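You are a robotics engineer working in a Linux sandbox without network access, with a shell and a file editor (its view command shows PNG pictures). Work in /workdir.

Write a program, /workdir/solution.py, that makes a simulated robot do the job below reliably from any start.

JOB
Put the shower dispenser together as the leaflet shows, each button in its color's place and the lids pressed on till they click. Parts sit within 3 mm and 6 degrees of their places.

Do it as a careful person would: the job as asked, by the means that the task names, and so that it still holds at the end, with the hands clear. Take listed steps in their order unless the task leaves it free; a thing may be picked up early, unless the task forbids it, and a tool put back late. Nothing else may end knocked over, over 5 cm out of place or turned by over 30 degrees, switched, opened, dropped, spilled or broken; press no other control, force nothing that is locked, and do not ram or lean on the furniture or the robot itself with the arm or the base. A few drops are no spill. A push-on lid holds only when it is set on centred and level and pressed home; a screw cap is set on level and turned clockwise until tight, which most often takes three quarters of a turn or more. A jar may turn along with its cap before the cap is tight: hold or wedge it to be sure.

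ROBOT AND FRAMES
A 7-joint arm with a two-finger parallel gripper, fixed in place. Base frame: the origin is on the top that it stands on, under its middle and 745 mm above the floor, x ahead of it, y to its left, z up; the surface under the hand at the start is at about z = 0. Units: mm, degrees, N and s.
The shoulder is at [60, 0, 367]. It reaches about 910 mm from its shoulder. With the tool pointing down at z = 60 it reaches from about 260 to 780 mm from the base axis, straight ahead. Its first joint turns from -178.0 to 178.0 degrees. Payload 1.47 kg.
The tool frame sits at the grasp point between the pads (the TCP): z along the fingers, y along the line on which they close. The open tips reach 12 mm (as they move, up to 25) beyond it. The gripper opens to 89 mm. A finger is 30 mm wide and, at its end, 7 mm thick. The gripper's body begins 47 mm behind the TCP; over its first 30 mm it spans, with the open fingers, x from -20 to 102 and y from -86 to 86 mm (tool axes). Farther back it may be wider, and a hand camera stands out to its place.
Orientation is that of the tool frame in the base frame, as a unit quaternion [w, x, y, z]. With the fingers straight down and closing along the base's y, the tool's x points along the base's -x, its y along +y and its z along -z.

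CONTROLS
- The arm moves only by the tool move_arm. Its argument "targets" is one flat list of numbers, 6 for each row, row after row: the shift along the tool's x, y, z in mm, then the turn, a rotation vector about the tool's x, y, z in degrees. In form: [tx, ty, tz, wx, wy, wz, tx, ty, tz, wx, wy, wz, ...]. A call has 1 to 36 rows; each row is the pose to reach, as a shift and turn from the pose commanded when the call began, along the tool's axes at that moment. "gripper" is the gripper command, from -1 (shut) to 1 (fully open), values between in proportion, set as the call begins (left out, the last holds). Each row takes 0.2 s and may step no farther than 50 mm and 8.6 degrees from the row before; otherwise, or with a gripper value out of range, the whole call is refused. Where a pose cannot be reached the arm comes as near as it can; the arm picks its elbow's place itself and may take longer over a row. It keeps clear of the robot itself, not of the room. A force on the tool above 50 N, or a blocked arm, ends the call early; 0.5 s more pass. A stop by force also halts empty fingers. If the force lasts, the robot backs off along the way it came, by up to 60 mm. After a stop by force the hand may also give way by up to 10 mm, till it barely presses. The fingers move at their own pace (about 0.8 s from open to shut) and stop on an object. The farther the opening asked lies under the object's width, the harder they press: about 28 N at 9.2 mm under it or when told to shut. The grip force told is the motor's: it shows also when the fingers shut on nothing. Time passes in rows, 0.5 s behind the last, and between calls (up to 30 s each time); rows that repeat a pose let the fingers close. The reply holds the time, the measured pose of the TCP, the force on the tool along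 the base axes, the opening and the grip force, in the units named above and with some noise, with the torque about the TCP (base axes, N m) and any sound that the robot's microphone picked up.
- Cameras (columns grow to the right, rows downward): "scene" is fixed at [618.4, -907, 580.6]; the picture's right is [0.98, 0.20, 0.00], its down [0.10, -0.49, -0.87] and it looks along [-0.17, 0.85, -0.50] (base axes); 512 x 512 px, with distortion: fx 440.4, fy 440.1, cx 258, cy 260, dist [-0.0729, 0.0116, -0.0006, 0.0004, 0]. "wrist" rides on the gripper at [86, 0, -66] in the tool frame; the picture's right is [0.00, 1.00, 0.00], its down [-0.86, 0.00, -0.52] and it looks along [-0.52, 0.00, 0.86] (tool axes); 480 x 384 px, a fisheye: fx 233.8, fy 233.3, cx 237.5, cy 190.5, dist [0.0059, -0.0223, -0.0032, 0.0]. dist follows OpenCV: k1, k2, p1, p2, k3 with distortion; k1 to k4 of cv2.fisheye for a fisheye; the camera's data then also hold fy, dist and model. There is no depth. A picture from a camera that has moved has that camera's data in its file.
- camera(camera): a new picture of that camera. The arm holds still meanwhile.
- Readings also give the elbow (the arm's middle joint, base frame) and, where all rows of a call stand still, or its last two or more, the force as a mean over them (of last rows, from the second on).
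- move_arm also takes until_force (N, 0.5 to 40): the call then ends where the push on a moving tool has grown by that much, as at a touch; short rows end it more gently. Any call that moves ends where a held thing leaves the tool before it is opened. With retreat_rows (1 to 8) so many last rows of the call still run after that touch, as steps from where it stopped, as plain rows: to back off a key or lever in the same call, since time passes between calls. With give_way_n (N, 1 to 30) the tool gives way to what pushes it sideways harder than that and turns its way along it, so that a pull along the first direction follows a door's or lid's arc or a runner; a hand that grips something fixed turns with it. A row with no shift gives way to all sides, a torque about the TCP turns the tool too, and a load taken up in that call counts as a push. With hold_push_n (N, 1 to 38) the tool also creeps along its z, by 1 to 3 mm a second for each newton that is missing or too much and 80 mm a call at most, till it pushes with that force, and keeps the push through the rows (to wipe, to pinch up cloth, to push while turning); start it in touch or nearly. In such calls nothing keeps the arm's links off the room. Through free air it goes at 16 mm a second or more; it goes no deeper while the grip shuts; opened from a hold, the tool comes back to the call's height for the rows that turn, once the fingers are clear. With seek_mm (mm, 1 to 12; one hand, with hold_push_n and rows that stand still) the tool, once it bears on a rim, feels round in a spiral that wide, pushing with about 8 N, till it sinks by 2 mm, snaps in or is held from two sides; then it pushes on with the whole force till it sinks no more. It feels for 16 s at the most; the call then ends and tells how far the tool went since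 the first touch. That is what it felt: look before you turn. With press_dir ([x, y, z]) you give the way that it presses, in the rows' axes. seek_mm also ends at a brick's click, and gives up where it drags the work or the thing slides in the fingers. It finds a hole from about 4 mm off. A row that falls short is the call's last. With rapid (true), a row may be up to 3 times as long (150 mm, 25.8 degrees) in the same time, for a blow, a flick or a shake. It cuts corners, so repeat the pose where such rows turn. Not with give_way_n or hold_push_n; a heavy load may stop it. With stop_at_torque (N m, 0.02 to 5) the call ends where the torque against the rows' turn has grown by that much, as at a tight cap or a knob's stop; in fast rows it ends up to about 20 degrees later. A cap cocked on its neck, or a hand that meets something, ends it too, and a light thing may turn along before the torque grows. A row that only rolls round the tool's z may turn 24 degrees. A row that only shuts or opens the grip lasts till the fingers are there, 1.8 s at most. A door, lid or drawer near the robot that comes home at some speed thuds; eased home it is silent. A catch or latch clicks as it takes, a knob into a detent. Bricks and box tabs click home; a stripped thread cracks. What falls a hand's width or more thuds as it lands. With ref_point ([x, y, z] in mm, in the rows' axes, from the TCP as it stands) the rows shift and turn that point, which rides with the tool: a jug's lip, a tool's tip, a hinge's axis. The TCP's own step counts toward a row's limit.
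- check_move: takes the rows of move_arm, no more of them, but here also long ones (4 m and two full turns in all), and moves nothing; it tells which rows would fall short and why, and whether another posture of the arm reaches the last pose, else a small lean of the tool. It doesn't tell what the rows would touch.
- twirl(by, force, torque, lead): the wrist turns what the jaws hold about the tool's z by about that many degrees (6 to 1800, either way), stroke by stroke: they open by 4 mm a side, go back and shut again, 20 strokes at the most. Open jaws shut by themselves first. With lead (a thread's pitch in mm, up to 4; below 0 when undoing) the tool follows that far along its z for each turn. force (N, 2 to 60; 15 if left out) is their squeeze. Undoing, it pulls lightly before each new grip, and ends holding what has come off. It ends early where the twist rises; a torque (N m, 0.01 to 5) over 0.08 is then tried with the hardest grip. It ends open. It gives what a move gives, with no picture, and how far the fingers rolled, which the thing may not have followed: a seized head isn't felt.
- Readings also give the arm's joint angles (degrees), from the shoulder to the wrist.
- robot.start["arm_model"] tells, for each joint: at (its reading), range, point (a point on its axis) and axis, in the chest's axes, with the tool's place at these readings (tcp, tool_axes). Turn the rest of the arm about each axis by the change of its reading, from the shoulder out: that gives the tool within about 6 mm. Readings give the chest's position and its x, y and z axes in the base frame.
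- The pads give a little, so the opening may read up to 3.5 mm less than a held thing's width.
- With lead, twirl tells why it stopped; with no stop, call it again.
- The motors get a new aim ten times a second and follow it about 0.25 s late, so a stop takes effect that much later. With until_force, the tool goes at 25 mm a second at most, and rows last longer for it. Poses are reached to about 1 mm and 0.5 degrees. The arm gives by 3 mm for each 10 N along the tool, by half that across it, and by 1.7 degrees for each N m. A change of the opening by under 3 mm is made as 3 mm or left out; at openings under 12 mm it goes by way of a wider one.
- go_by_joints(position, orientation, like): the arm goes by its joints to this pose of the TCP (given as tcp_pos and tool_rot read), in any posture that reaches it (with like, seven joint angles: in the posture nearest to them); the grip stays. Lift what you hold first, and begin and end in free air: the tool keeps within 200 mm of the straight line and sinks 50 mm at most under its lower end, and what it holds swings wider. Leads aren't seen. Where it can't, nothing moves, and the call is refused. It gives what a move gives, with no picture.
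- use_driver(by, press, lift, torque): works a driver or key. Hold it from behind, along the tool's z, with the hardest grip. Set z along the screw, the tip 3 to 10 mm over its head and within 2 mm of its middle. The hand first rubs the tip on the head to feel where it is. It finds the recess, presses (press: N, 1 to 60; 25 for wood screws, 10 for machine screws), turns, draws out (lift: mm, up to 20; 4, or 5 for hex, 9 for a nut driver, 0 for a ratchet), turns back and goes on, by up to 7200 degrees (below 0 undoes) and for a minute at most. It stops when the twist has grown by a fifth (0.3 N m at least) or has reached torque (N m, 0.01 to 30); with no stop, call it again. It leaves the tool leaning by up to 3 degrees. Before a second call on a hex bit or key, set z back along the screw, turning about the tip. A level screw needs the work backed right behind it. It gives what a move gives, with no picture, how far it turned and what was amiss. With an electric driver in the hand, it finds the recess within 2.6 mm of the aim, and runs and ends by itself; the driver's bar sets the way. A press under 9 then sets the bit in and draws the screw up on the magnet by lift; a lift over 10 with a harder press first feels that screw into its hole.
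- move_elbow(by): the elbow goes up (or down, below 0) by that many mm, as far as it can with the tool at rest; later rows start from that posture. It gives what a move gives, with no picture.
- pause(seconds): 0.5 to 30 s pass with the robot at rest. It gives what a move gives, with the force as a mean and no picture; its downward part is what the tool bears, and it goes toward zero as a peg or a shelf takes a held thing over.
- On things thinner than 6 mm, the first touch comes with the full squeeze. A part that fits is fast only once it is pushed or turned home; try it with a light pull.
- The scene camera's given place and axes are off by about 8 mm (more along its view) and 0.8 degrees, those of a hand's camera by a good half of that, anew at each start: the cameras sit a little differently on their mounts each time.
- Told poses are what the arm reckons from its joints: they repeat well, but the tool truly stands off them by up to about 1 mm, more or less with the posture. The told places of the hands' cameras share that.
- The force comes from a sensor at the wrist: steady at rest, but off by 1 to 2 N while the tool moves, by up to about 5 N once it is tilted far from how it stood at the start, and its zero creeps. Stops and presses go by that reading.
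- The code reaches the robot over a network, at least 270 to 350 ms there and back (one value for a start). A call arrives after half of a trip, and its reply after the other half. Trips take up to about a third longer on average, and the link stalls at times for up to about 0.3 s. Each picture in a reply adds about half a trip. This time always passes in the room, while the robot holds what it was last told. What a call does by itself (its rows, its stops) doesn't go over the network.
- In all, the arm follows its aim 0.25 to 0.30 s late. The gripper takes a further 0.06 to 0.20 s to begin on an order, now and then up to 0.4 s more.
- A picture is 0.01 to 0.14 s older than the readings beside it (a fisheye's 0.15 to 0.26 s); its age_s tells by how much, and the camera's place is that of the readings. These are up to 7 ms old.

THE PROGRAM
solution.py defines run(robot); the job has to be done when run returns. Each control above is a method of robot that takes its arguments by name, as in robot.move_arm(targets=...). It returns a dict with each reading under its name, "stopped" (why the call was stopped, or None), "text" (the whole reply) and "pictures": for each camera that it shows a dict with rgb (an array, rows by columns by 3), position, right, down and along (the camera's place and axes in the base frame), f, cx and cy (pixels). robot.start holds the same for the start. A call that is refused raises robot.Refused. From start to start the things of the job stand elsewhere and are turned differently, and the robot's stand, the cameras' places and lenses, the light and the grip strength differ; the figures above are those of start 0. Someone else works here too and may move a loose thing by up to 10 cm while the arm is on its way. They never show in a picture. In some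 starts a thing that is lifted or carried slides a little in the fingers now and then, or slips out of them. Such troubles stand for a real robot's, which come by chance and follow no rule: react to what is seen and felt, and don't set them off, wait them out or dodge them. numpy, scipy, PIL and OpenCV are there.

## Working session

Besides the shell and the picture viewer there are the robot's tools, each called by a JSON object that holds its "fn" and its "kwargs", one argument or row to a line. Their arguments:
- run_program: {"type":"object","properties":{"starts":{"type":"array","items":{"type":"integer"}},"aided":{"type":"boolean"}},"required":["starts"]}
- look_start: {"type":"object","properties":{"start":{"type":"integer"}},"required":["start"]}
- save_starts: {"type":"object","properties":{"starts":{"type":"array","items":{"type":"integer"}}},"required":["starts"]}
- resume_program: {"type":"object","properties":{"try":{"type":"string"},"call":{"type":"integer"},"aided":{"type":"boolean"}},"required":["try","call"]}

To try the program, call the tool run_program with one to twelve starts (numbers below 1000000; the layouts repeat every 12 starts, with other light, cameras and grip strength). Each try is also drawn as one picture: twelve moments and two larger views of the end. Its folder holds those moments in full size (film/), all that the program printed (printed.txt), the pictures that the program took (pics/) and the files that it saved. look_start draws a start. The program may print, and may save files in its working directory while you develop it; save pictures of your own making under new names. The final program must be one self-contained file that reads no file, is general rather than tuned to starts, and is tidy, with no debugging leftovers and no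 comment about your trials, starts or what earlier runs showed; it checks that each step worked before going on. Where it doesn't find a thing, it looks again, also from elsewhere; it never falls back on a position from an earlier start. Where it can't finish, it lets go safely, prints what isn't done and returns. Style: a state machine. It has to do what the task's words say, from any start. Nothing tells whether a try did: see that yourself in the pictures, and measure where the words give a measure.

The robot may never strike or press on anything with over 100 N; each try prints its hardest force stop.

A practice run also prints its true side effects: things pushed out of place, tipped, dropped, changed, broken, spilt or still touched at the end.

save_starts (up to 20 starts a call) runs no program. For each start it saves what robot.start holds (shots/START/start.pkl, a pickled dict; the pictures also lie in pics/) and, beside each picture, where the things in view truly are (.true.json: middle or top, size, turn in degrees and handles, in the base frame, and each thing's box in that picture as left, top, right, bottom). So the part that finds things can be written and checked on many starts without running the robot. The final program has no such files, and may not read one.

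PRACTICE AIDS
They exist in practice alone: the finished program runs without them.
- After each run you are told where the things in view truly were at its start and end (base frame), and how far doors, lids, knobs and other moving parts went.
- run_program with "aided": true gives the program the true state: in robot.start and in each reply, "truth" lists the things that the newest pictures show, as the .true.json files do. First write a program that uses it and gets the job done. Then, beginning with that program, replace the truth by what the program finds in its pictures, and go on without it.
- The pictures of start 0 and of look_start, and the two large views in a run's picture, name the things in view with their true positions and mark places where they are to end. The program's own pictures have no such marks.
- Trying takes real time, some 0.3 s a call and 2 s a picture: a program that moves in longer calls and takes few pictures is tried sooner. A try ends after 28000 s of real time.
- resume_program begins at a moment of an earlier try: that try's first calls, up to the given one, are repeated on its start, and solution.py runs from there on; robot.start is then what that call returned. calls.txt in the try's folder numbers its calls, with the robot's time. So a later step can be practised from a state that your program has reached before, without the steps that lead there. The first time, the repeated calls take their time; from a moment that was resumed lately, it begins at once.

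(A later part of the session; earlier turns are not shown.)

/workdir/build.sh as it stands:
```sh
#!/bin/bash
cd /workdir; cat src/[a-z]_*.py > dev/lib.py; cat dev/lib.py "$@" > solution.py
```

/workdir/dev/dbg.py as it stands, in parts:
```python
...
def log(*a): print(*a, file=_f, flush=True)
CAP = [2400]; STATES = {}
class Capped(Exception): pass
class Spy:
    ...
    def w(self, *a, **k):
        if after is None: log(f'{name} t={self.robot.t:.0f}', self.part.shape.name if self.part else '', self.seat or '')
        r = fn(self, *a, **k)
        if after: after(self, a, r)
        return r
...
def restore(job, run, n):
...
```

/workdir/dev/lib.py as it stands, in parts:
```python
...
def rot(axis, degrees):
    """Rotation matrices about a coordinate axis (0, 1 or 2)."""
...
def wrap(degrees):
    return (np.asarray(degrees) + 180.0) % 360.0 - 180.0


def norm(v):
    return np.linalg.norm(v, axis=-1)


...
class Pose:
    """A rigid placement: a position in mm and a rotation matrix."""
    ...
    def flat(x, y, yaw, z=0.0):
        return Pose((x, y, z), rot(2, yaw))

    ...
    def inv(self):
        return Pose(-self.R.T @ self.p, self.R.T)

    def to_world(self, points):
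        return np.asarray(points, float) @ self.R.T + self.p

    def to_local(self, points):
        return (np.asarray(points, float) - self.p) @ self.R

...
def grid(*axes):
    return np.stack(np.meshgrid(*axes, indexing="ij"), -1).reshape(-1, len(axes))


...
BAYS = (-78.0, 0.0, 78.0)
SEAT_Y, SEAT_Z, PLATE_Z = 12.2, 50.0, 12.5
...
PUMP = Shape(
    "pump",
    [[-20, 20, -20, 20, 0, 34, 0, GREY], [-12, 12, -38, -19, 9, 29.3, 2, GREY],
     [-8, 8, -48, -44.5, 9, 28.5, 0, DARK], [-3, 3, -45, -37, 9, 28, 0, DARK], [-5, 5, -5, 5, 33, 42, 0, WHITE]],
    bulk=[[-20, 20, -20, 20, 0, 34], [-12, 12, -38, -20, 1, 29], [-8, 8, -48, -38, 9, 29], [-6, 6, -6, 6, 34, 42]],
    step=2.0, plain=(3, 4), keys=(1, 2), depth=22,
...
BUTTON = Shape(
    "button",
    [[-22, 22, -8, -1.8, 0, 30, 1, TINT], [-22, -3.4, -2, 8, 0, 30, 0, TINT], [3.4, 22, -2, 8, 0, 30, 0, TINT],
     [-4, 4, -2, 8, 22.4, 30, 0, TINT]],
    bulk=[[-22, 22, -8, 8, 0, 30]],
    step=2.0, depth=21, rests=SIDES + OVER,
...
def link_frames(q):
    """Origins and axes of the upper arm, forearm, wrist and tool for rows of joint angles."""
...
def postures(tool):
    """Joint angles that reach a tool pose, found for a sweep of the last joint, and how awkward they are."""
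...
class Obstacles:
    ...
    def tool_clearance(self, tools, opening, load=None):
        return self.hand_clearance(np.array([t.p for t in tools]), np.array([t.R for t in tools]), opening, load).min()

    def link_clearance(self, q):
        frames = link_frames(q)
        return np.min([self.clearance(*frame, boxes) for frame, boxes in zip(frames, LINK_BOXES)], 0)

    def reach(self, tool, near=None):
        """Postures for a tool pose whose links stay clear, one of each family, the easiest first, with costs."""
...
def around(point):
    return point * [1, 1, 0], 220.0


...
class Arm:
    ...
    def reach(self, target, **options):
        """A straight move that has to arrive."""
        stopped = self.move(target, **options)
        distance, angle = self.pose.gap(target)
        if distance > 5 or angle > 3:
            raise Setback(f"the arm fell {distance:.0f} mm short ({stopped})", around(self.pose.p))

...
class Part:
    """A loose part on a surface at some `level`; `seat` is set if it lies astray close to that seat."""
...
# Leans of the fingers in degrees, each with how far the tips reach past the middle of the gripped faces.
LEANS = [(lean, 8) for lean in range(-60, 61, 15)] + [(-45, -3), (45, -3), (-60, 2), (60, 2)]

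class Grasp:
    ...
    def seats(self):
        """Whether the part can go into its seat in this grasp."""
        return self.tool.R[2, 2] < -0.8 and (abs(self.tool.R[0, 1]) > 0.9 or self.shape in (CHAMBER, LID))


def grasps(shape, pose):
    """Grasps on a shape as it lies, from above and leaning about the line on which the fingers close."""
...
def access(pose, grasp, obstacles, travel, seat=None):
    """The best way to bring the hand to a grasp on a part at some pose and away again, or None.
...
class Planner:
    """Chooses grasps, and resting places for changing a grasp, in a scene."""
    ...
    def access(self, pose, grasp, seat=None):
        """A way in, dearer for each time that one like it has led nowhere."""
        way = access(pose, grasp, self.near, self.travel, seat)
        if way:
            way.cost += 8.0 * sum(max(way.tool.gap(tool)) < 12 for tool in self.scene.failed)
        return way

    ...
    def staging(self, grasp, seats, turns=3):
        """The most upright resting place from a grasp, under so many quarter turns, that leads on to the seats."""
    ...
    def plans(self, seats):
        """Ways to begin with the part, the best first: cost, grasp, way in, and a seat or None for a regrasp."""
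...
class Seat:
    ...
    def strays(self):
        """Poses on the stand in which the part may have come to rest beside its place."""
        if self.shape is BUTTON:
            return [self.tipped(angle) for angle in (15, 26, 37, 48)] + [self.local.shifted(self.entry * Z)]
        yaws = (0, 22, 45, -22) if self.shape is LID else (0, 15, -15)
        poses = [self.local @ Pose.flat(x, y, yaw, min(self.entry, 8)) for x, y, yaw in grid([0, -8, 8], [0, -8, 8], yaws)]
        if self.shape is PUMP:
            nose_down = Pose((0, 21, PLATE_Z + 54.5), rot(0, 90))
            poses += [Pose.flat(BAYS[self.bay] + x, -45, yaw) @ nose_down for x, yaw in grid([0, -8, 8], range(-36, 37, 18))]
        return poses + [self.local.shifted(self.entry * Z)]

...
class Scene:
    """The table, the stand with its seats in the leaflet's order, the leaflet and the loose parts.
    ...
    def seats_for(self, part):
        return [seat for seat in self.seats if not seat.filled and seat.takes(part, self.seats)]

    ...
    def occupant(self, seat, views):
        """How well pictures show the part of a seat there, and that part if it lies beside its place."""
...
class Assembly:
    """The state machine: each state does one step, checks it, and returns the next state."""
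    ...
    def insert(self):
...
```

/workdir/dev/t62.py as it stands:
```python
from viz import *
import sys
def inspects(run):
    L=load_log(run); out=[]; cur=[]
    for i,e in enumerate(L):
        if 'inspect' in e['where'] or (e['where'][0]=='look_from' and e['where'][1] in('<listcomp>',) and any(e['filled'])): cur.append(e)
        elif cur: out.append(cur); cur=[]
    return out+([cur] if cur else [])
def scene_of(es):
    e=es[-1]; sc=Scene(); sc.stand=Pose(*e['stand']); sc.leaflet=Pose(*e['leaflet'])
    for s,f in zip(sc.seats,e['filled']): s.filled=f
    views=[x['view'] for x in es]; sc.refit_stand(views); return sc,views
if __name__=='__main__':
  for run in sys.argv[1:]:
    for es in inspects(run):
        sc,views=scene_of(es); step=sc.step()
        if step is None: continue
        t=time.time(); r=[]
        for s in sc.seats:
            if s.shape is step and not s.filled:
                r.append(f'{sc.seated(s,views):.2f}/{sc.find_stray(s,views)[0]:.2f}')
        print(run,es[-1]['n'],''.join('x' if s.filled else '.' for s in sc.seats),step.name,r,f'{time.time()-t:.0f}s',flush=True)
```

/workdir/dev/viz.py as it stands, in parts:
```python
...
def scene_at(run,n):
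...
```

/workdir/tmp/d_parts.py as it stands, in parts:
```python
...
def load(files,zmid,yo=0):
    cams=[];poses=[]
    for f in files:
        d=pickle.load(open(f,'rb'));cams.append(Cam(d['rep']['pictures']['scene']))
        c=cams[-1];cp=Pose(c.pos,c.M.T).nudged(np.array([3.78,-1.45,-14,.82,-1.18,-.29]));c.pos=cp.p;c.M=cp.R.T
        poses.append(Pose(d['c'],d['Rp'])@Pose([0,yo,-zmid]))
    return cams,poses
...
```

```bash
cd /workdir; export OMP_NUM_THREADS=1; python3 - <<'E'
import sys; sys.path.insert(0,'dev'); from sub import *
sub('j_scene','''            poses += [Pose.flat(BAYS[self.bay] + x, -45, yaw) @ nose_down for x, yaw in grid([0, -8, 8], range(-36, 37, 18))]
''','''            poses += [Pose.flat(BAYS[self.bay] + x, -38 - abs(yaw) / 4, yaw) @ nose_down
                      for x, yaw in grid([0, -6, 6], range(-36, 37, 12))]
''')
E
./build.sh; cat > dev/t69.py <<'E'
from t62 import *
for run,k,bay in (('037_start0',1,2),('037_start0',2,2),('037_start0',3,2),('035_start8',6,0),('035_start8',6,1),('035_start0',1,1),('035_start5',6,1)):
    es=inspects(run)[k]; sc,views=scene_of(es); s=sc.seats[bay]; sc.seats[3+bay].filled=False; t=time.time()
    share,stray=sc.occupant(s,views); print(run,k,f'{share:.2f}',stray and (sc.stand.to_local(stray.pose.to_world(PUMP.middle)).round(),(sc.stand.inv()@stray.pose).yaw,stray.pose.R[2]),f'{time.time()-t:.0f}s',flush=True)
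    if stray and k in (1,6):
        St=pickle.load(open(f'/workdir/runs/{run}/states.pkl','rb')); n=min(x for x in St if x>=es[-1]['n']); sc=scene_at(run,n); stray.seat=sc.seats[bay]; sc.loose=[p for p in sc.loose if not p.level]+[stray]
        for q in sc.seats: q.hue=None
        t=time.time(); pl=Planner(sc,stray,1.5); plans=pl.plans(sc.seats_for(stray)); print('   plans',[(round(c,1),g.tool.R[2].round(1).tolist(),str(s)) for c,g,w,s in plans[:3]],f'{time.time()-t:.0f}s')
E
cd dev; python3 t69.py; grep -n "state\|SETB" ../runs/037_start0/log.txt; tail -3 ../runs/037_start0/calls.txt; head -3 ../runs/037_start0/calls.txt; grep -c . ../runs/037_start0/calls.txt
```

```text
037_start0 1 0.64 (array([ 75., -38.,  53.]), np.float64(-4.8198244311794145), array([0.01, 1.  , 0.  ])) 5s
   plans [] 0s
037_start0 2 0.67 (array([ 75., -38.,  53.]), np.float64(-4.843070823857491), array([0.01, 1.  , 0.  ])) 5s
037_start0 3 0.65 (array([ 75., -38.,  53.]), np.float64(-4.891187140141605), array([ 0.01,  1.  , -0.  ])) 5s
035_start8 6 0.72 (array([-81., -39.,  53.]), np.float64(-26.866288392368894), array([-0.05,  1.  , -0.02])) 5s
   plans [(np.float64(61.2), [0.9, -0.0, 0.5], 'None')] 7s
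035_start8 6 0.80 (array([ -3., -48.,  54.]), np.float64(-27.959892040075133), array([0.04, 1.  , 0.  ])) 5s
   plans [] 0s
035_start0 1 0.61 (array([  1., -42.,  52.]), np.float64(16.036348669777546), array([-0.,  1.,  0.])) 5s
   plans [] 0s
035_start5 6 0.69 (array([  7., -47.,  53.]), np.float64(28.2228942242538), array([ 0.  ,  1.  , -0.02])) 5s
   plans [] 69s
18:   state 299
45:   state 319
54:   state 325
77:SETBACK the button slipped out of the fingers
182:   state 406
184:SETBACK no pump was found within reach
265:   state 464
267:SETBACK no pump was found within reach
519 1565.6 s go_by_joints
520 1565.9 s camera
521 1582.6 s go_by_joints
1 2.1 s move_arm
2 4.2 s go_by_joints
3 7.0 s go_by_joints
521
```

```bash
cd /workdir; export OMP_NUM_THREADS=1; cat > dev/t70.py <<'E'
from t62 import *
for run,n,bay,tr in (('037_start0',406,2,(75,-38.1,-5)),('035_start0',292,1,(1.5,-41.3,16)),('035_start5',None,1,(6,-47,28))):
    St=pickle.load(open(f'/workdir/runs/{run}/states.pkl','rb')); n=n or sorted(St)[-3]; sc=scene_at(run,n); print(''.join('x' if s.filled else '.' for s in sc.seats),[(p.shape.name,sc.stand.to_local(p.spot).round()) for p in sc.loose if norm(p.spot-sc.stand.p)<200])
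    sc.loose=[p for p in sc.loose if not p.level and norm(p.spot-sc.stand.p)>130]
    P=sc.stand@Pose.flat(*tr)@Pose((0, 21, PLATE_Z + 54.5), rot(0, 90)); part=Part(PUMP,P,SEAT_Z,sc.seats[bay]); sc.loose.append(part)
    pl=Planner(sc,part,1.5)
    for g in grasps(PUMP,P):
        tool=P@g.tool; w=pl.access(P,g,part.seat); st=pl.staging(g,[sc.seats[bay]],1) if w else None
        print('  ',g.tool.R[2].round(1),f'clear {pl.near.tool_clearance([tool],46):.1f} reach {len(pl.near.reach(tool))}',w and round(w.cost,1),st and round(st[0],1))
E
cd dev; timeout 300 python3 t70.py
```

```text
xx..x....... [('chamber', array([-137., -129.,    0.])), ('lid', array([ 30., 163.,  -0.]))]
   [-0.5 -0.   0.9] clear -38.4 reach 4 None None
   [-0.7 -0.   0.7] clear -16.9 reach 6 None None
   [-0.9 -0.   0.5] clear -3.9 reach 6 None None
   [-1.  -0.   0.3] clear -2.8 reach 6 None None
   [-1. -0.  0.] clear 8.2 reach 6 2.7 None
   [-1.  -0.  -0.3] clear 12.9 reach 6 5.2 None
   [-0.9 -0.  -0.5] clear 11.2 reach 6 9.7 None
   [-0.7 -0.  -0.7] clear 10.1 reach 0 None None
   [-0.5 -0.  -0.9] clear 10.5 reach 0 None None
   [-0.7 -0.   0.7] clear -22.4 reach 6 None None
   [-0.7 -0.  -0.7] clear 13.9 reach 0 None None
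   [-0.5 -0.   0.9] clear -42.0 reach 4 None None
   [-0.5 -0.  -0.9] clear 13.9 reach 0 None None
   [ 0.5  0.  -0.9] clear 10.4 reach 0 None None
   [ 0.7  0.  -0.7] clear 10.1 reach 0 None None
   [ 0.9  0.  -0.5] clear 11.2 reach 6 9.7 None
   [ 1.   0.  -0.3] clear 12.9 reach 6 5.2 None
   [1. 0. 0.] clear 8.2 reach 6 2.7 None
   [1.  0.  0.3] clear 7.7 reach 6 1.8 None
   [0.9 0.  0.5] clear 5.2 reach 6 2.7 None
   [0.7 0.  0.7] clear -9.9 reach 6 None None
   [0.5 0.  0.9] clear -29.3 reach 5 None None
   [ 0.7  0.  -0.7] clear 13.9 reach 0 None None
   [0.7 0.  0.7] clear -10.4 reach 6 None None
   [ 0.5  0.  -0.9] clear 10.4 reach 0 None None
   [0.5 0.  0.9] clear -31.9 reach 5 None None
x.x......... [('chamber', array([-136., -129.,    0.])), ('lid', array([ 30., 163.,  -0.]))]
   [-0.5 -0.   0.9] clear -40.0 reach 4 None None
   [-0.7 -0.   0.7] clear -17.7 reach 6 None None
   [-0.9 -0.   0.5] clear -13.8 reach 6 None None
   [-1.  -0.   0.3] clear -5.5 reach 6 None None
   [-1. -0.  0.] clear 8.2 reach 6 2.5 None
   [-1.  -0.  -0.3] clear 12.3 reach 6 5.2 None
   [-0.9 -0.  -0.5] clear 14.6 reach 4 8.6 None
   [-0.7 -0.  -0.7] clear 15.2 reach 0 None None
   [-0.5 -0.  -0.9] clear 14.4 reach 0 None None
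   [-0.7 -0.   0.7] clear -23.2 reach 6 None None
   [-0.7 -0.  -0.7] clear 20.7 reach 0 None None
   [-0.5 -0.   0.9] clear -43.4 reach 4 None None
   [-0.5 -0.  -0.9] clear 18.9 reach 0 None None
   [ 0.5  0.  -0.9] clear 10.4 reach 0 None None
   [ 0.7  0.  -0.7] clear 15.2 reach 0 None None
   [ 0.9  0.  -0.5] clear 14.6 reach 4 8.6 None
   [ 1.   0.  -0.3] clear 12.3 reach 6 5.2 None
   [1. 0. 0.] clear 8.2 reach 6 2.5 None
   [1.  0.  0.3] clear 5.8 reach 6 1.9 None
   [0.9 0.  0.5] clear 5.2 reach 6 2.8 None
   [0.7 0.  0.7] clear -17.1 reach 6 None None
   [0.5 0.  0.9] clear -29.8 reach 4 None None
   [ 0.7  0.  -0.7] clear 20.7 reach 0 None None
   [0.7 0.  0.7] clear -11.8 reach 6 None None
   [ 0.5  0.  -0.9] clear 10.4 reach 0 None None
   [0.5 0.  0.9] clear -32.4 reach 4 None None
x.xx.xx.x... [('pump', array([-0., 27., 50.])), ('lid', array([-102., -136.,    0.]))]
   [-0.5 -0.   0.9] clear -45.2 reach 3 None None
   [-0.7 -0.   0.7] clear -41.3 reach 6 None None
   [-0.9 -0.   0.5] clear -30.9 reach 6 None None
   [-1.  -0.   0.3] clear -14.2 reach 6 None None
   [-1. -0.  0.] clear -13.1 reach 6 None None
   [-1.  -0.  -0.3] clear -1.3 reach 6 None None
   [-0.9 -0.  -0.5] clear 6.4 reach 6 2.5 None
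   [-0.7 -0.  -0.7] clear 3.3 reach 4 4.8 None
   [-0.5 -0.  -0.9] clear 2.6 reach 4 7.6 None
   [-0.7 -0.   0.7] clear -41.3 reach 6 None None
   [-0.7 -0.  -0.7] clear 7.6 reach 4 4.8 None
   [-0.5 -0.   0.9] clear -47.2 reach 3 None None
   [-0.5 -0.  -0.9] clear 6.3 reach 4 7.2 None
   [ 0.5  0.  -0.9] clear 2.6 reach 3 7.1 None
   [ 0.7  0.  -0.7] clear 3.3 reach 3 4.3 None
   [ 0.9  0.  -0.5] clear 6.4 reach 6 2.1 None
   [ 1.   0.  -0.3] clear -1.3 reach 6 None None
   [1. 0. 0.] clear -13.1 reach 6 None None
   [1.  0.  0.3] clear -14.2 reach 6 None None
   [0.9 0.  0.5] clear -30.4 reach 6 None None
   [0.7 0.  0.7] clear -41.3 reach 6 None None
   [0.5 0.  0.9] clear -45.2 reach 4 None None
   [ 0.7  0.  -0.7] clear 7.6 reach 3 4.3 None
   [0.7 0.  0.7] clear -41.3 reach 6 None None
   [ 0.5  0.  -0.9] clear 6.3 reach 3 6.7 None
   [0.5 0.  0.9] clear -47.2 reach 4 None None
```

```bash
cd /workdir; export OMP_NUM_THREADS=1; python3 - <<'E'
import sys; sys.path.insert(0,'dev'); from sub import *
sub('i_grasp',"[(-45, -3), (45, -3), (-60, 2), (60, 2)]","[(-30, -3), (30, -3), (-45, -3), (45, -3), (-60, 2), (60, 2)]")
E
./build.sh; cd dev; timeout 300 python3 t70.py | grep -v "None None"; cd ..; grep -n "^ *#40[0-9] " runs/037_start0/log.txt | cut -c1-120; sed -n 396,408p runs/037_start0/calls.txt; sed -n 76,80p runs/037_start0/log.txt | cut -c1-130;  grep -n "^ *#32[5-9]\|^ *#33[0-9]" runs/037_start0/log.txt | cut -c1-100; sed -n 325,342p runs/037_start0/calls.txt
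```

```text
xx..x....... [('chamber', array([-137., -129.,    0.])), ('lid', array([ 30., 163.,  -0.]))]
   [-1. -0.  0.] clear 8.2 reach 6 2.7 None
   [-1.  -0.  -0.3] clear 12.9 reach 6 5.2 None
   [-0.9 -0.  -0.5] clear 11.2 reach 6 9.7 None
   [-0.9 -0.   0.5] clear 0.8 reach 6 3.4 None
   [-0.9 -0.  -0.5] clear 13.9 reach 4 10.1 None
   [ 0.9  0.  -0.5] clear 11.2 reach 6 9.7 None
   [ 1.   0.  -0.3] clear 12.9 reach 6 5.2 None
   [1. 0. 0.] clear 8.2 reach 6 2.7 None
   [1.  0.  0.3] clear 7.7 reach 6 1.8 None
   [0.9 0.  0.5] clear 5.2 reach 6 2.7 None
   [ 0.9  0.  -0.5] clear 13.9 reach 4 10.1 23.3
   [0.9 0.  0.5] clear 4.4 reach 6 3.0 None
x.x......... [('chamber', array([-136., -129.,    0.])), ('lid', array([ 30., 163.,  -0.]))]
   [-1. -0.  0.] clear 8.2 reach 6 2.5 None
   [-1.  -0.  -0.3] clear 12.3 reach 6 5.2 None
   [-0.9 -0.  -0.5] clear 14.6 reach 4 8.6 None
   [-0.9 -0.  -0.5] clear 17.4 reach 4 9.2 None
   [ 0.9  0.  -0.5] clear 14.6 reach 4 8.6 None
   [ 1.   0.  -0.3] clear 12.3 reach 6 5.2 None
   [1. 0. 0.] clear 8.2 reach 6 2.5 None
   [1.  0.  0.3] clear 5.8 reach 6 1.9 None
   [0.9 0.  0.5] clear 5.2 reach 6 2.8 None
   [ 0.9  0.  -0.5] clear 17.4 reach 4 9.1 16.5
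   [0.9 0.  0.5] clear 2.7 reach 6 3.7 None
x.xx.xx.x... [('pump', array([-0., 27., 50.])), ('lid', array([-102., -136.,    0.]))]
   [-0.9 -0.  -0.5] clear 6.4 reach 6 2.5 None
   [-0.7 -0.  -0.7] clear 3.3 reach 4 4.8 None
   [-0.5 -0.  -0.9] clear 2.6 reach 4 7.6 None
   [-0.9 -0.  -0.5] clear 7.6 reach 6 3.0 None
   [-0.7 -0.  -0.7] clear 7.6 reach 4 4.8 None
   [-0.5 -0.  -0.9] clear 6.3 reach 4 7.2 None
   [ 0.5  0.  -0.9] clear 2.6 reach 3 7.1 None
   [ 0.7  0.  -0.7] clear 3.3 reach 3 4.3 None
   [ 0.9  0.  -0.5] clear 6.4 reach 6 2.1 None
   [ 0.9  0.  -0.5] clear 7.6 reach 6 2.7 None
   [ 0.7  0.  -0.7] clear 7.6 reach 3 4.3 None
   [ 0.5  0.  -0.9] clear 6.3 reach 3 6.7 None
175:   #400 1049s go_by_joints  -> [ 511.9 -155.2  443.6] F[ 0.3  1.4 -0.8] w88.8  q [-27, -13, 13, 117, -15, 60, 11]
176:   #401 1051s go_by_joints  -> [ 313.4 -337.7  432.3] F[ 0.1  1.1 -0.5] w88.8  q [-75, -20, 27, 122, -10, 68, 7]
177:   #401 go_by_joints REFUSED it found no way there; nothing moved [-90.  -80.    0.  162.6   0.   79.5   0. ]
178:   #403 1057s move_arm  -> [ 113.6 -262.9  433.5] F[ 0.2  1.2 -0.9] w88.8 
179:   #405 1061s move_arm  -> [  60.2 -198.7  379.8] F[ 0.   1.1 -1.1] w88.8 
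180:   #406 look 30 ['look_from', 'overview']
186:   #407 1076s move_arm {'gripper': 1.0} -> [  60.3 -198.8  380.1] F[ 0.   0.9 -0.7] w88.8 
187:   #408 look 31 ['recover', 'run']
189:   #409 1080s go_by_joints  -> [ 107.5 -381.5  403.7] F[ 0.2  1.2 -0.9] w88.8  q [-97, -18, 15, 122, -2, 76, 2]
396 1020.0 s go_by_joints
397 1020.3 s camera
398 1044.5 s go_by_joints
399 1046.7 s go_by_joints
400 1048.9 s go_by_joints
401 1050.9 s go_by_joints
402 1051.6 s check_move
403 1056.9 s move_arm
404 1057.2 s check_move
405 1060.9 s move_arm
406 1061.3 s camera
407 1075.9 s move_arm
408 1076.2 s camera
   #340 764s move_arm {'gripper': 0.16760404949381313} -> [ 293.3 -186.1  167.3] F[ 0.3  0.7 -0.5] w52.0 
SETBACK the button slipped out of the fingers
recover t=764 button right button
   #341 766s move_arm {'gripper': 1.0} -> [ 293.3 -186.1  167.3] F[ 0.4  0.8 -0.7] w88.8 
   #342 look 11 ['recover', 'run']
53:   #325 look 7 ['look_from', 'examine']
56:   #326 736s go_by_joints  -> [510.  125.3 163.9] F[ 0.2  0.9 -0.2] w60.0  q [15, 17, 3, 123, -12
57:   #327 740s go_by_joints  -> [488.5 102.3 152. ] F[ 0.   0.9 -0.4] w60.0  q [1, 19, 18, 124, -21
59:   #328 742s move_arm {'gripper': 0.34983127109111356} -> [488.6 102.6 150.9] F[ 0.3  0.8 -0.4] w
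60:   #329 look 8 ['pick', 'run']
62:   #331 745s move_arm  -> [477.3  81.8  66.9] F[ 0.3  0.9 -0.2] w60.0 
63:   #332 look 9 ['pick', 'run']
65:   #333 746s move_arm  -> [478.2  80.1  59.2] F[ 0.2  0.8 -0.4] w60.0 
66:   #334 748s move_arm {'until_force': 7} -> [474.1  73.8  32.6] F[ 0.2  0.5 -0.3] w60.0 
67:   #335 751s move_arm {'gripper': -1.0} -> [473.9  73.7  32.4] F[ 0.1  0.9 -0.4] w43.9 
68:   #336 753s move_arm  -> [488.5 102.2 151.8] F[ 0.1  0.6 -0.7] w43.9 
70:   #337 look 10 ['carry', 'run']
73:   #338 758s go_by_joints  -> [ 434.7 -130.8  183.2] F[ 0.3  1.2 -0.7] w43.9  q [18, 5, -30, 139,
74:   #339 762s go_by_joints  -> [ 293.1 -186.   167.2] F[ 0.3  0.7 -0.7] w43.9  q [38, -20, -79, 14
325 733.0 s camera
326 736.4 s go_by_joints
327 740.1 s go_by_joints
328 741.8 s move_arm
329 742.2 s camera
330 742.7 s check_move
331 744.6 s move_arm
332 745.0 s camera
333 746.2 s move_arm
334 748.5 s move_arm
335 750.8 s move_arm
336 752.9 s move_arm
337 753.3 s camera
338 757.7 s go_by_joints
339 761.8 s go_by_joints
340 763.9 s move_arm
341 766.4 s move_arm
342 766.8 s camera
```

```bash
cd /workdir; cat > dev/tw_r1.py <<'E'
def tweak(job):
    s = job.robot.start
    restore(job, '037_start0', 406); job.begin = job.inspect; job.scene.handled |= {PUMP, BUTTON}
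    CAP[0] = s['time_s'] + 420
    rv = Scene.review
    def review(self, views):
        rv(self, views)
        for t in job.robot.truth or []:
            c = self.stand.to_local(np.array(t['centre'], float))
            if t['name'] not in ('leaflet', 'dispenser stand') and abs(c[0]) < 170 and abs(c[1]) < 115:
                ok = t['tilt'] < 3 and min(abs(c[0] - b) for b in BAYS) < 3 and min(abs(c[2] - z) for z in (71, 72, 129, 178)) < 2.5
                if not ok: log('     TRUTH', t['name'], c, 'yaw', round(wrap(t['yaw'] - self.stand.yaw)), 'tilt', t['tilt'])
        if all(t.filled for t in self.seats[:3]) and self.seats[5].filled: raise Capped()
        job.focus = job.focus or around(self.stand.p)
    Scene.review = review
    Assembly.overview = lambda self, a: None
E
./build.sh dev/dbg.py dev/tw_r1.py
```

```text
(no output)
```

{"fn": "resume_program", "kwargs": {
  "try": "037_start0",
  "call": 406,
  "aided": true
}}

```text
start 0: the program ran to its end; ended at 1168 s after 56 calls; force stops 0; side effects: none; picture: runs/038_start0/film.png
truly, at the start (base frame, mm): dispenser stand middle [370.0, -154.0, 61.0], turned -135.0 degrees; pump middle [166.0, 87.0, 21.0], turned 149.0 degrees; orange button middle [184.0, 224.0, 15.0], turned -41.0 degrees; soap chamber middle [575.0, -181.0, 45.0], turned -52.0 degrees; pump middle [489.0, 175.0, 21.0], turned -90.0 degrees; purple button middle [541.0, -54.0, 15.0], turned -73.0 degrees; soap chamber middle [375.0, 34.0, 45.0], turned 143.0 degrees; pump middle [106.0, 272.0, 21.0], turned 122.0 degrees; green button middle [472.0, 70.0, 15.0], turned -26.0 degrees; soap chamber middle [782.0, -226.0, 45.0], turned 35.0 degrees; chamber lid middle [596.0, -329.0, 11.0], turned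 35.0 degrees; chamber lid middle [757.0, -58.0, 11.0], turned 113.0 degrees; chamber lid middle [462.0, -289.0, 11.0], turned 172.0 degrees
truly, at the end (base frame, mm): dispenser stand middle [370.0, -154.0, 61.0], turned -135.0 degrees; pump middle [424.0, -97.0, 71.0], turned -135.0 degrees; orange button middle [184.0, 224.0, 15.0], turned -41.0 degrees; soap chamber middle [575.0, -181.0, 45.0], turned -52.0 degrees; pump middle [369.0, -152.0, 71.0], turned -135.0 degrees; purple button middle [345.0, -128.0, 72.0], turned -135.0 degrees; soap chamber middle [375.0, 34.0, 45.0], turned 143.0 degrees; pump middle [290.0, -179.0, 53.0], turned -140.0 degrees; green button middle [289.0, -177.0, 20.0], turned -139.0 degrees; soap chamber middle [782.0, -226.0, 45.0], turned 35.0 degrees; chamber lid middle [596.0, -329.0, 11.0], turned 35.0 degrees; chamber lid middle [757.0, -58.0, 11.0], turned 113.0 degrees; chamber lid middle [462.0, -289.0, 11.0], turned 172.0 degrees
Setback: the arm cannot get down to the pump this way.
Setback: the arm cannot get down to the pump this way.
Setback: the arm cannot get down to the pump this way.
Setback: the arm cannot get down to the pump this way.
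Setback: the arm cannot get down to the pump this way.
Setback: the arm cannot get down to the pump this way.
Setback: the arm cannot get down to the pump this way.
Setback: the arm cannot get down to the pump this way.
Setback: the arm cannot get down to the pump this way.
Setback: the arm cannot get down to the pump this way.
Not done: right pump, left button, right button, left chamber, middle chamber, right chamber, left lid, middle lid, right lid.
```

```bash
cd /workdir; grep -v "go_by\|look_from" runs/038_start0/log.txt | cut -c1-170 | head -150
```

```text
inspect t=0  
     refit_stand stand agree 0.67/784 at [ 369.9 -153.2    0. ] rot [0. 0.] yaw -135.2
     seated button agree 0.75/257 at [ 345.4 -128.6   57.1] rot [ 0.6 -0. ] yaw -135.0
     seated button agree 0.23/229 at [401.1 -73.1  55.5] rot [-0.  -0.2] yaw -135.3
     seated button agree 0.24/229 at [ 288.7 -180.6   56.1] rot [-0.1  0.1] yaw -136.6
     seated pump agree 0.64/389 at [ 433.3 -107.2   50.4] rot [-0.2  0.1] yaw -135.4
     seated pump agree 0.66/264 at [ 378.7 -161.8   50.4] rot [-0.  -0.1] yaw -135.0
     seated pump agree 0.23/392 at [ 322.7 -217.    50.6] rot [-0.1 -0.4] yaw -134.3
     review xx..x....... [('right pump', -1.2, -29.5, 16.7, 89.6, -4.0, -3.7)]
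     TRUTH pump [ 74.9 -38.   53. ] yaw -5 tilt 90
     TRUTH green button [ 74.2 -40.1  20. ] yaw -4 tilt 90
find_parts t=1085  
     parts [('chamber', 783, -226, 36), ('chamber', 576, -181, -52), ('chamber', 376, 35, 143), ('lid', 757, -59, 22), ('lid', 463, -290, 82), ('lid', 596, -329, 35), ('p
survey t=1085  
inspect t=1085  
     refit_stand stand agree 0.68/785 at [ 369.9 -153.2    0. ] rot [0. 0.] yaw -135.2
     parts [('chamber', 783, -226, 36), ('chamber', 576, -181, -52), ('chamber', 376, 35, 143), ('lid', 757, -59, 22), ('lid', 463, -290, 82), ('lid', 596, -329, 35), ('p
     seated button agree 0.77/257 at [ 345.4 -128.6   57. ] rot [0.8 0. ] yaw -135.1
     seated button agree 0.23/229 at [400.8 -73.5  55.3] rot [-0. -0.] yaw -135.5
     seated button agree 0.25/229 at [ 288.8 -180.3   56.2] rot [0. 0.] yaw -136.0
     seated pump agree 0.65/392 at [ 433.4 -107.    50.2] rot [-0.3  0.3] yaw -135.1
     seated pump agree 0.70/264 at [ 378.6 -161.7   50.3] rot [-0.2 -0.2] yaw -135.1
     seated pump agree 0.21/390 at [ 322.4 -216.6   50.4] rot [ 0.1 -0.3] yaw -135.0
     review xx..x....... [('right pump', -1.1, -29.4, 16.5, 89.7, -4.2, -3.4)]
     TRUTH pump [ 74.9 -37.9  53. ] yaw -5 tilt 90
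     TRUTH green button [ 74.2 -40.   20. ] yaw -4 tilt 90
find_parts t=1107  
     parts [('chamber', 783, -226, 36), ('chamber', 576, -181, -52), ('chamber', 376, 35, 143), ('lid', 757, -59, 22), ('lid', 463, -290, 82), ('lid', 596, -329, 35), ('p
   state 420
choose t=1107  
pick t=1120 pump 
   #423 1121s move_arm {'gripper': 0.25984251968503935} -> [ 284.5 -171.7  207.3] F[ 0.2  1.6 -1.1] w55.9 
   #424 look 6 ['pick', 'run']
     locate pump agree 0.62/144 at [ 303.4 -195.3   66.7] rot [89.5  0.1] yaw -140.2
   #425 check would fall short: row 6, 7, 8, 9 (row 6: the arm would meet the robot's body; short by 13.0 mm and 0.0 degrees; another posture of the arm reaches the
SETBACK the arm cannot get down to the pump this way
recover t=1121 pump 
   state 425
choose t=1121 pump 
pick t=1124 pump 
   #427 1126s move_arm {'gripper': 0.25984251968503935} -> [ 284.6 -171.8  207.2] F[ 0.2  1.4 -0.9] w55.9 
   #428 look 7 ['pick', 'run']
     locate pump agree 0.64/144 at [ 303.8 -195.    66.7] rot [89.4  0.1] yaw -139.6
   #429 check would fall short: row 6, 7, 8, 9 (row 6: the arm would meet the robot's body; short by 13.0 mm and 0.0 degrees; another posture of the arm reaches the
SETBACK the arm cannot get down to the pump this way
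recover t=1126 pump 
   state 429
choose t=1126 pump 
pick t=1129 pump 
   #431 1131s move_arm {'gripper': 0.25984251968503935} -> [ 283.6 -172.2  207.2] F[ 0.4  1.3 -0.8] w55.9 
   #432 look 8 ['pick', 'run']
     locate pump agree 0.59/144 at [ 303.5 -195.3   67. ] rot [89.5 -0. ] yaw -139.8
   #433 check would fall short: row 6, 7, 8, 9 (row 6: the arm would meet the robot's body; short by 13.0 mm and 0.0 degrees; another posture of the arm reaches the
SETBACK the arm cannot get down to the pump this way
recover t=1131 pump 
   state 433
choose t=1131 pump 
pick t=1134 pump 
   #435 1136s move_arm {'gripper': 0.25984251968503935} -> [ 284.2 -171.6  206.9] F[ 0.4  1.5 -0.9] w55.9 
   #436 look 9 ['pick', 'run']
     locate pump agree 0.59/144 at [ 303.4 -195.4   67. ] rot [89.6  0. ] yaw -140.1
   #437 check would fall short: row 6, 7, 8, 9 (row 6: the arm would meet the robot's body; short by 13.0 mm and 0.0 degrees; another posture of the arm reaches the
SETBACK the arm cannot get down to the pump this way
recover t=1136 pump 
   state 437
choose t=1136 pump 
pick t=1139 pump 
   #439 1141s move_arm {'gripper': 0.25984251968503935} -> [ 283.6 -173.   207. ] F[ 0.4  1.4 -0.8] w55.9 
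   #440 look 10 ['pick', 'run']
     locate pump agree 0.62/144 at [ 303.3 -195.1   66.9] rot [89.3  0.1] yaw -140.0
   #441 check would fall short: row 6, 7, 8, 9 (row 6: the arm would meet the robot's body; short by 12.0 mm and 0.0 degrees; another posture of the arm reaches the
SETBACK the arm cannot get down to the pump this way
recover t=1141 pump 
   state 441
choose t=1141 pump 
pick t=1144 pump 
   #443 1146s move_arm {'gripper': 0.25984251968503935} -> [ 284.3 -171.3  206.9] F[ 0.3  1.5 -0.6] w55.9 
   #444 look 11 ['pick', 'run']
     locate pump agree 0.60/144 at [ 303.4 -195.1   66.9] rot [89.3  0.1] yaw -139.8
   #445 check would fall short: row 6, 7, 8, 9 (row 6: the arm would meet the robot's body; short by 12.0 mm and 0.0 degrees; another posture of the arm reaches the
SETBACK the arm cannot get down to the pump this way
recover t=1146 pump 
   state 445
choose t=1146 pump 
pick t=1148 pump 
   #447 1150s move_arm {'gripper': 0.25984251968503935} -> [ 283.5 -172.   207.1] F[ 0.2  1.5 -0.6] w55.9 
   #448 look 12 ['pick', 'run']
     locate pump agree 0.62/144 at [ 303.3 -195.3   66.7] rot [89.3 -0. ] yaw -140.2
   #449 check would fall short: row 6, 7, 8, 9 (row 6: the arm would meet the robot's body; short by 13.0 mm and 0.0 degrees; another posture of the arm reaches the
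SETBACK the arm cannot get down to the pump this way
recover t=1150 pump 
   state 449
choose t=1150 pump 
pick t=1153 pump 
   #451 1155s move_arm {'gripper': 0.25984251968503935} -> [ 283.6 -171.9  207.1] F[ 0.4  1.4 -0.5] w55.9 
   #452 look 13 ['pick', 'run']
     locate pump agree 0.62/144 at [ 303.3 -195.5   67.2] rot [89.7  0.1] yaw -140.0
   #453 check would fall short: row 6, 7, 8, 9 (row 6: the arm would meet the robot's body; short by 15.0 mm and 0.0 degrees; another posture of the arm reaches the
SETBACK the arm cannot get down to the pump this way
recover t=1155 pump 
   state 453
choose t=1155 pump 
pick t=1158 pump 
   #455 1160s move_arm {'gripper': 0.25984251968503935} -> [ 283.6 -171.8  207. ] F[ 0.1  1.6 -0.6] w55.9 
   #456 look 14 ['pick', 'run']
     locate pump agree 0.62/144 at [ 303.2 -195.4   67. ] rot [89.5  0. ] yaw -139.8
   #457 check would fall short: row 6, 7, 8, 9 (row 6: the arm would meet the robot's body; short by 13.0 mm and 0.0 degrees; another posture of the arm reaches the
SETBACK the arm cannot get down to the pump this way
recover t=1160 pump 
   state 457
choose t=1160 pump 
pick t=1163 pump 
   #459 1165s move_arm {'gripper': 0.25984251968503935} -> [ 283.5 -171.9  207.4] F[ 0.2  1.5 -0.8] w55.9 
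   #460 look 15 ['pick', 'run']
     locate pump agree 0.59/144 at [ 303.4 -195.4   67.2] rot [89.7  0.1] yaw -140.1
   #461 check would fall short: row 6, 7, 8, 9 (row 6: the arm would meet the robot's body; short by 13.0 mm and 0.0 degrees; another posture of the arm reaches the
SETBACK the arm cannot get down to the pump this way
withdraw t=1165 pump 
   #462 1168s move_arm  -> [ 282.7 -171.6  289.7] F[ 0.3  1.2 -0.6] w55.9 
mount [1.17, 5.3, 3.31, -0.18, 0.08, -0.11, 0.88]
```

```bash
cd /workdir; export OMP_NUM_THREADS=1; grep -h -B6 "check would" runs/038_start0/log.txt | head -8 | cut -c1-200; for f in runs/0[23]*/log.txt; do grep -H "check would" $f | cut -c1-175; done | grep -v 038 | sed 's/runs.//;s/.log.txt//' | head -40; cat > dev/t71.py <<'E'
from viz import *
sc=scene_at('038_start0',420); part=[p for p in sc.loose if p.seat][0]; part.level=SEAT_Z
pl=Planner(sc,part,1.5); c,g,w,s=pl.plans(sc.seats_for(part))[0]; print(w.goals)
q,cost=postures(w.tool); cl=pl.near.link_clearance(q); fr=link_frames(q)
for i in np.argsort(q[:,6]):
    if q[i,1]<0 or True: print(q[i].round(),round(cost[i],1),round(cl[i]),fr[1][0][i].round(),fr[2][0][i].round())
E
cd dev; python3 t71.py | head -70
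```

```text
   #421 1117s go_by_joints  -> [ 427.2 -177.7  277. ] F[ 0.6  1.2 -0.7] w88.8  q [-34, -23, 10, 159, 74, 16, 104]
   #422 1120s go_by_joints  -> [ 283.1 -171.8  207. ] F[ 0.4  1.6 -1. ] w88.8  q [-44, -22, 27, 161, 152, -15, 58]
pick t=1120 pump 
   #423 1121s move_arm {'gripper': 0.25984251968503935} -> [ 284.5 -171.7  207.3] F[ 0.2  1.6 -1.1] w55.9 
   #424 look 6 ['pick', 'run']
     locate pump agree 0.62/144 at [ 303.4 -195.3   66.7] rot [89.5  0.1] yaw -140.2
   #425 check would fall short: row 6, 7, 8, 9 (row 6: the arm would meet the robot's body; short by 13.0 mm and 0.0 degrees; another posture of the arm reaches the
--
025_start18:   #50 check would fall short: row 3, 4, 5, 6, 7, 8 (row 3: joint 5 at its end (1 is at the shoulder); short by 5.0 mm and 0.0 degrees; another postur
026_start22:   #173 check would fall short: row 19, 20 (row 19: joint 7 at its end (1 is at the shoulder); short by 9.0 mm and 4.0 degrees; another posture of the
027_start23:   #132 check would fall short: row 9, 10, 11, 12, 13, 14, 15 (row 9: the arm would meet the robot's body; short by 20.0 mm and 4.0 degrees; another p
027_start30:   #45 check would fall short: row 3, 4, 5, 6, 7, 8 (row 3: joint 5 at its end (1 is at the shoulder); short by 5.0 mm and 0.0 degrees; another postur
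027_start34:   #171 check would fall short: row 19, 20 (row 19: joint 7 at its end (1 is at the shoulder); short by 9.0 mm and 4.0 degrees; another posture of the
027_start34:   #301 check would fall short: row 20 (row 20: the arm would meet the robot's body; short by 8.0 mm and 0.0 degrees; no clear posture reaches the las
029_start26:   #240 check would fall short: row 8, 9 (row 8: the arm would meet the robot's body; short by 6.0 mm and 0.0 degrees; no clear posture reaches the la
029_start27:   #152 check would fall short: row 5, 6, 7, 8, 9, 10, 11, 12, 13, 14, 15, 16 (row 5: joint 7 at its end (1 is at the shoulder); short by 8.0 mm and 2
029_start46:   #196 check would fall short: row 18, 19, 20 (row 18: joint 7 at its end (1 is at the shoulder); short by 4.0 mm and 1.0 degrees; another posture of
030_start26:   #276 check would fall short: row 10 (row 10: the arm would meet the robot's body; short by 7.0 mm and 0.0 degrees; no clear posture reaches the las
032_start42:   #48 check would fall short: row 7, 8 (row 7: joint 3 at its end (1 is at the shoulder); short by 4.0 mm and 0.0 degrees; another posture of the arm
034_start50:   #133 check would fall short: row 6, 7, 8, 9, 10, 11 (row 6: joint 3, 7 at its end (1 is at the shoulder); short by 5.0 mm and 2.0 degrees; another 
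034_start50:   #216 check would fall short: row 10 (row 10: the arm would meet the robot's body; short by 6.0 mm and 0.0 degrees; no clear posture reaches the las
[(array([-44.84, -21.68,  27.43, 160.74, 153.81, -14.89,  57.  ]), np.float64(8.66136066176239)), (array([ -66.85,  -26.26,   27.83,  160.27, -157.29,  -14.69,   -9.  ]), np.float64(8.970349539495986)), (array([-40.48, -21.3 ,  25.85, 161.82, 146.95, -15.43,  66.  ]), np.float64(9.04311457238398)), (array([ -66.85,  -26.26,   27.83,  160.27, -157.29,  -14.69,   -9.  ]), np.float64(9.387011404849805))]
[  39.   60.  -65.  177.  -32.  -62. -105.] 7.0 -86 [296. 130. 492.] [ 139. -110.  290.]
[-141.  -60.  115.  177.  -32.  -62. -105.] 7.7 -86 [296. 130. 492.] [ 139. -110.  290.]
[-140.  -63.  114.  176.  -34.  -63. -102.] 8.0 -83 [298. 139. 479.] [ 140. -113.  292.]
[  40.   63.  -66.  176.  -34.  -63. -102.] 7.2 -83 [298. 139. 479.] [ 140. -113.  292.]
[ 41.  66. -67. 176. -35. -65. -99.] 7.5 -81 [299. 147. 466.] [ 142. -116.  294.]
[-139.  -66.  113.  176.  -35.  -65.  -99.] 8.2 -81 [299. 147. 466.] [ 142. -116.  294.]
[ 43.  69. -67. 176. -36. -67. -96.] 7.8 -78 [300. 154. 452.] [ 144. -119.  296.]
[-137.  -69.  113.  176.  -36.  -67.  -96.] 8.5 -78 [300. 154. 452.] [ 144. -119.  296.]
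[-152.   69.   69.  175. -142.   63.  -93.] 8.2 -68 [-165. -175.  452.] [ 146. -122.  298.]
[  28.  -69. -111.  175. -142.   63.  -93.] 8.9 -68 [-165. -175.  452.] [ 146. -122.  298.]
[-150.   66.   70.  175. -141.   61.  -90.] 7.7 -65 [-155. -179.  470.] [ 148. -124.  300.]
[  30.  -66. -110.  175. -141.   61.  -90.] 8.3 -65 [-155. -179.  470.] [ 148. -124.  300.]
[  31.  -63. -109.  174. -141.   58.  -87.] 7.7 -61 [-143. -182.  487.] [ 150. -127.  302.]
[-149.   63.   71.  174. -141.   58.  -87.] 7.1 -61 [-143. -182.  487.] [ 150. -127.  302.]
[  33.  -59. -107.  174. -140.   56.  -84.] 7.1 -57 [-131. -183.  504.] [ 153. -129.  304.]
[-147.   59.   73.  174. -140.   56.  -84.] 6.6 -57 [-131. -183.  504.] [ 153. -129.  304.]
[-146.   56.   74.  173. -139.   53.  -81.] 6.1 -53 [-118. -183.  520.] [ 155. -132.  306.]
[  34.  -56. -106.  173. -139.   53.  -81.] 6.6 -53 [-118. -183.  520.] [ 155. -132.  306.]
[-144.   52.   74.  173. -139.   51.  -78.] 5.7 -49 [-105. -182.  535.] [ 158. -134.  308.]
[  36.  -52. -106.  173. -139.   51.  -78.] 6.2 -49 [-105. -182.  535.] [ 158. -134.  308.]
[  37.  -49. -105.  172. -139.   49.  -75.] 5.8 -44 [ -92. -180.  549.] [ 161. -136.  310.]
[-143.   49.   75.  172. -139.   49.  -75.] 5.3 -44 [ -92. -180.  549.] [ 161. -136.  310.]
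[  39.  -46. -104.  172. -139.   46.  -72.] 5.4 -40 [ -79. -177.  563.] [ 164. -138.  312.]
[-141.   46.   76.  172. -139.   46.  -72.] 5.0 -40 [ -79. -177.  563.] [ 164. -138.  312.]
[  40.  -42. -103.  171. -139.   44.  -69.] 5.0 -35 [ -65. -173.  575.] [ 167. -139.  314.]
[-140.   42.   77.  171. -139.   44.  -69.] 4.6 -35 [ -65. -173.  575.] [ 167. -139.  314.]
[  42.  -39. -103.  171. -139.   42.  -66.] 4.7 -31 [ -52. -168.  586.] [ 170. -141.  315.]
[-138.   39.   77.  171. -139.   42.  -66.] 4.3 -31 [ -52. -168.  586.] [ 170. -141.  315.]
[  43.  -36. -103.  170. -139.   40.  -63.] 4.5 -27 [ -39. -163.  596.] [ 174. -142.  317.]
[-137.   36.   77.  170. -139.   40.  -63.] 4.1 -27 [ -39. -163.  596.] [ 174. -142.  317.]
[  45.  -34. -102.  170. -140.   38.  -60.] 4.2 -26 [ -26. -157.  605.] [ 177. -143.  319.]
[-135.   34.   78.  170. -140.   38.  -60.] 3.8 -26 [ -26. -157.  605.] [ 177. -143.  319.]
[-134.   31.   78.  170. -140.   36.  -57.] 3.6 -25 [ -14. -150.  613.] [ 181. -144.  321.]
[  46.  -31. -102.  170. -140.   36.  -57.] 4.0 -25 [ -14. -150.  613.] [ 181. -144.  321.]
[  48.  -28. -102.  169. -141.   34.  -54.] 4.1 -24 [  -2. -144.  620.] [ 184. -145.  322.]
[-132.   28.   78.  169. -141.   34.  -54.] 3.7 -24 [  -2. -144.  620.] [ 184. -145.  322.]
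[-131.   26.   77.  169. -141.   33.  -51.] 3.9 -23 [  10. -137.  626.] [ 188. -145.  324.]
[  49.  -26. -103.  169. -141.   33.  -51.] 4.2 -23 [  10. -137.  626.] [ 188. -145.  324.]
[  51.  -23. -103.  168. -142.   31.  -48.] 4.4 -21 [  21. -130.  632.] [ 191. -145.  325.]
[-129.   23.   77.  168. -142.   31.  -48.] 4.0 -21 [  21. -130.  632.] [ 191. -145.  325.]
[  53.  -21. -104.  168. -143.   30.  -45.] 4.5 -20 [  31. -123.  636.] [ 195. -146.  327.]
[-127.   21.   76.  168. -143.   30.  -45.] 4.1 -20 [  31. -123.  636.] [ 195. -146.  327.]
[  55.  -19. -105.  167. -144.   28.  -42.] 4.7 -18 [  41. -116.  640.] [ 199. -146.  328.]
[-125.   19.   75.  167. -144.   28.  -42.] 4.2 -18 [  41. -116.  640.] [ 199. -146.  328.]
[  58.  -17. -106.  167. -145.   27.  -39.] 4.8 -17 [  51. -109.  644.] [ 203. -145.  329.]
[-122.   17.   74.  167. -145.   27.  -39.] 4.3 -17 [  51. -109.  644.] [ 203. -145.  329.]
[-119.   15.   73.  166. -146.   26.  -36.] 4.5 -15 [  60. -102.  647.] [ 206. -145.  330.]
[  61.  -15. -107.  166. -146.   26.  -36.] 5.0 -15 [  60. -102.  647.] [ 206. -145.  330.]
[-116.   13.   71.  166. -147.   25.  -33.] 4.6 -14 [ 68. -95. 649.] [ 210. -144.  331.]
[  64.  -13. -109.  166. -147.   25.  -33.] 5.1 -14 [ 68. -95. 649.] [ 210. -144.  331.]
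[  68.  -11. -112.  166. -149.   24.  -30.] 5.3 -12 [ 77. -88. 651.] [ 214. -144.  332.]
[-112.   11.   68.  166. -149.   24.  -30.] 4.7 -12 [ 77. -88. 651.] [ 214. -144.  332.]
[-107.    9.   64.  165. -150.   23.  -27.] 4.8 -11 [ 84. -81. 652.] [ 218. -143.  333.]
[  73.   -9. -116.  165. -150.   23.  -27.] 5.5 -11 [ 84. -81. 652.] [ 218. -143.  333.]
[-101.    8.   59.  165. -151.   22.  -24.] 4.8 -9 [ 91. -74. 653.] [ 221. -141.  334.]
[  79.   -8. -121.  165. -151.   22.  -24.] 5.8 -9 [ 91. -74. 653.] [ 221. -141.  334.]
[  88.   -7. -128.  165. -152.   21.  -21.] 6.0 -8 [ 98. -68. 654.] [ 225. -140.  335.]
[ -92.    7.   52.  165. -152.   21.  -21.] 4.9 -8 [ 98. -68. 654.] [ 225. -140.  335.]
[ -81.    5.   41.  164. -154.   20.  -18.] 5.0 -6 [105. -61. 655.] [ 229. -138.  336.]
[  99.   -5. -139.  164. -154.   20.  -18.] 6.4 -6 [105. -61. 655.] [ 229. -138.  336.]
[ 114.   -5. -153.  164. -155.   19.  -15.] 6.9 -4 [111. -55. 655.] [ 232. -137.  336.]
[ -66.    5.   27.  164. -155.   19.  -15.] 5.0 -4 [111. -55. 655.] [ 232. -137.  336.]
[ -47.    4.   10.  164. -157.   19.  -12.] 5.1 -3 [117. -48. 655.] [ 236. -135.  337.]
[ 133.   -4. -170.  164. -157.   19.  -12.] 9.6 -3 [117. -48. 655.] [ 236. -135.  337.]
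[ -28.    4.   -8.  163. -158.   18.   -9.] 5.4 -1 [122. -42. 655.] [ 239. -133.  337.]
[ 168.   -5.  156.  163. -160.   18.   -6.] 9.2 0 [127. -35. 655.] [ 242. -131.  337.]
[ -12.    5.  -24.  163. -160.   18.   -6.] 5.6 0 [127. -35. 655.] [ 242. -131.  337.]
[   1.    6.  -35.  163. -161.   17.   -3.] 5.8 2 [132. -29. 654.] [ 246. -128.  337.]
[  10.    7.  -43.  163. -163.   17.    0.] 6.1 3 [137. -23. 654.] [ 249. -126.  337.]
```

```bash
cd /workdir; rm -f log.txt; ./build.sh dev/dbg.py; cp -r src dev/src_039
```

```text
(no output)
```

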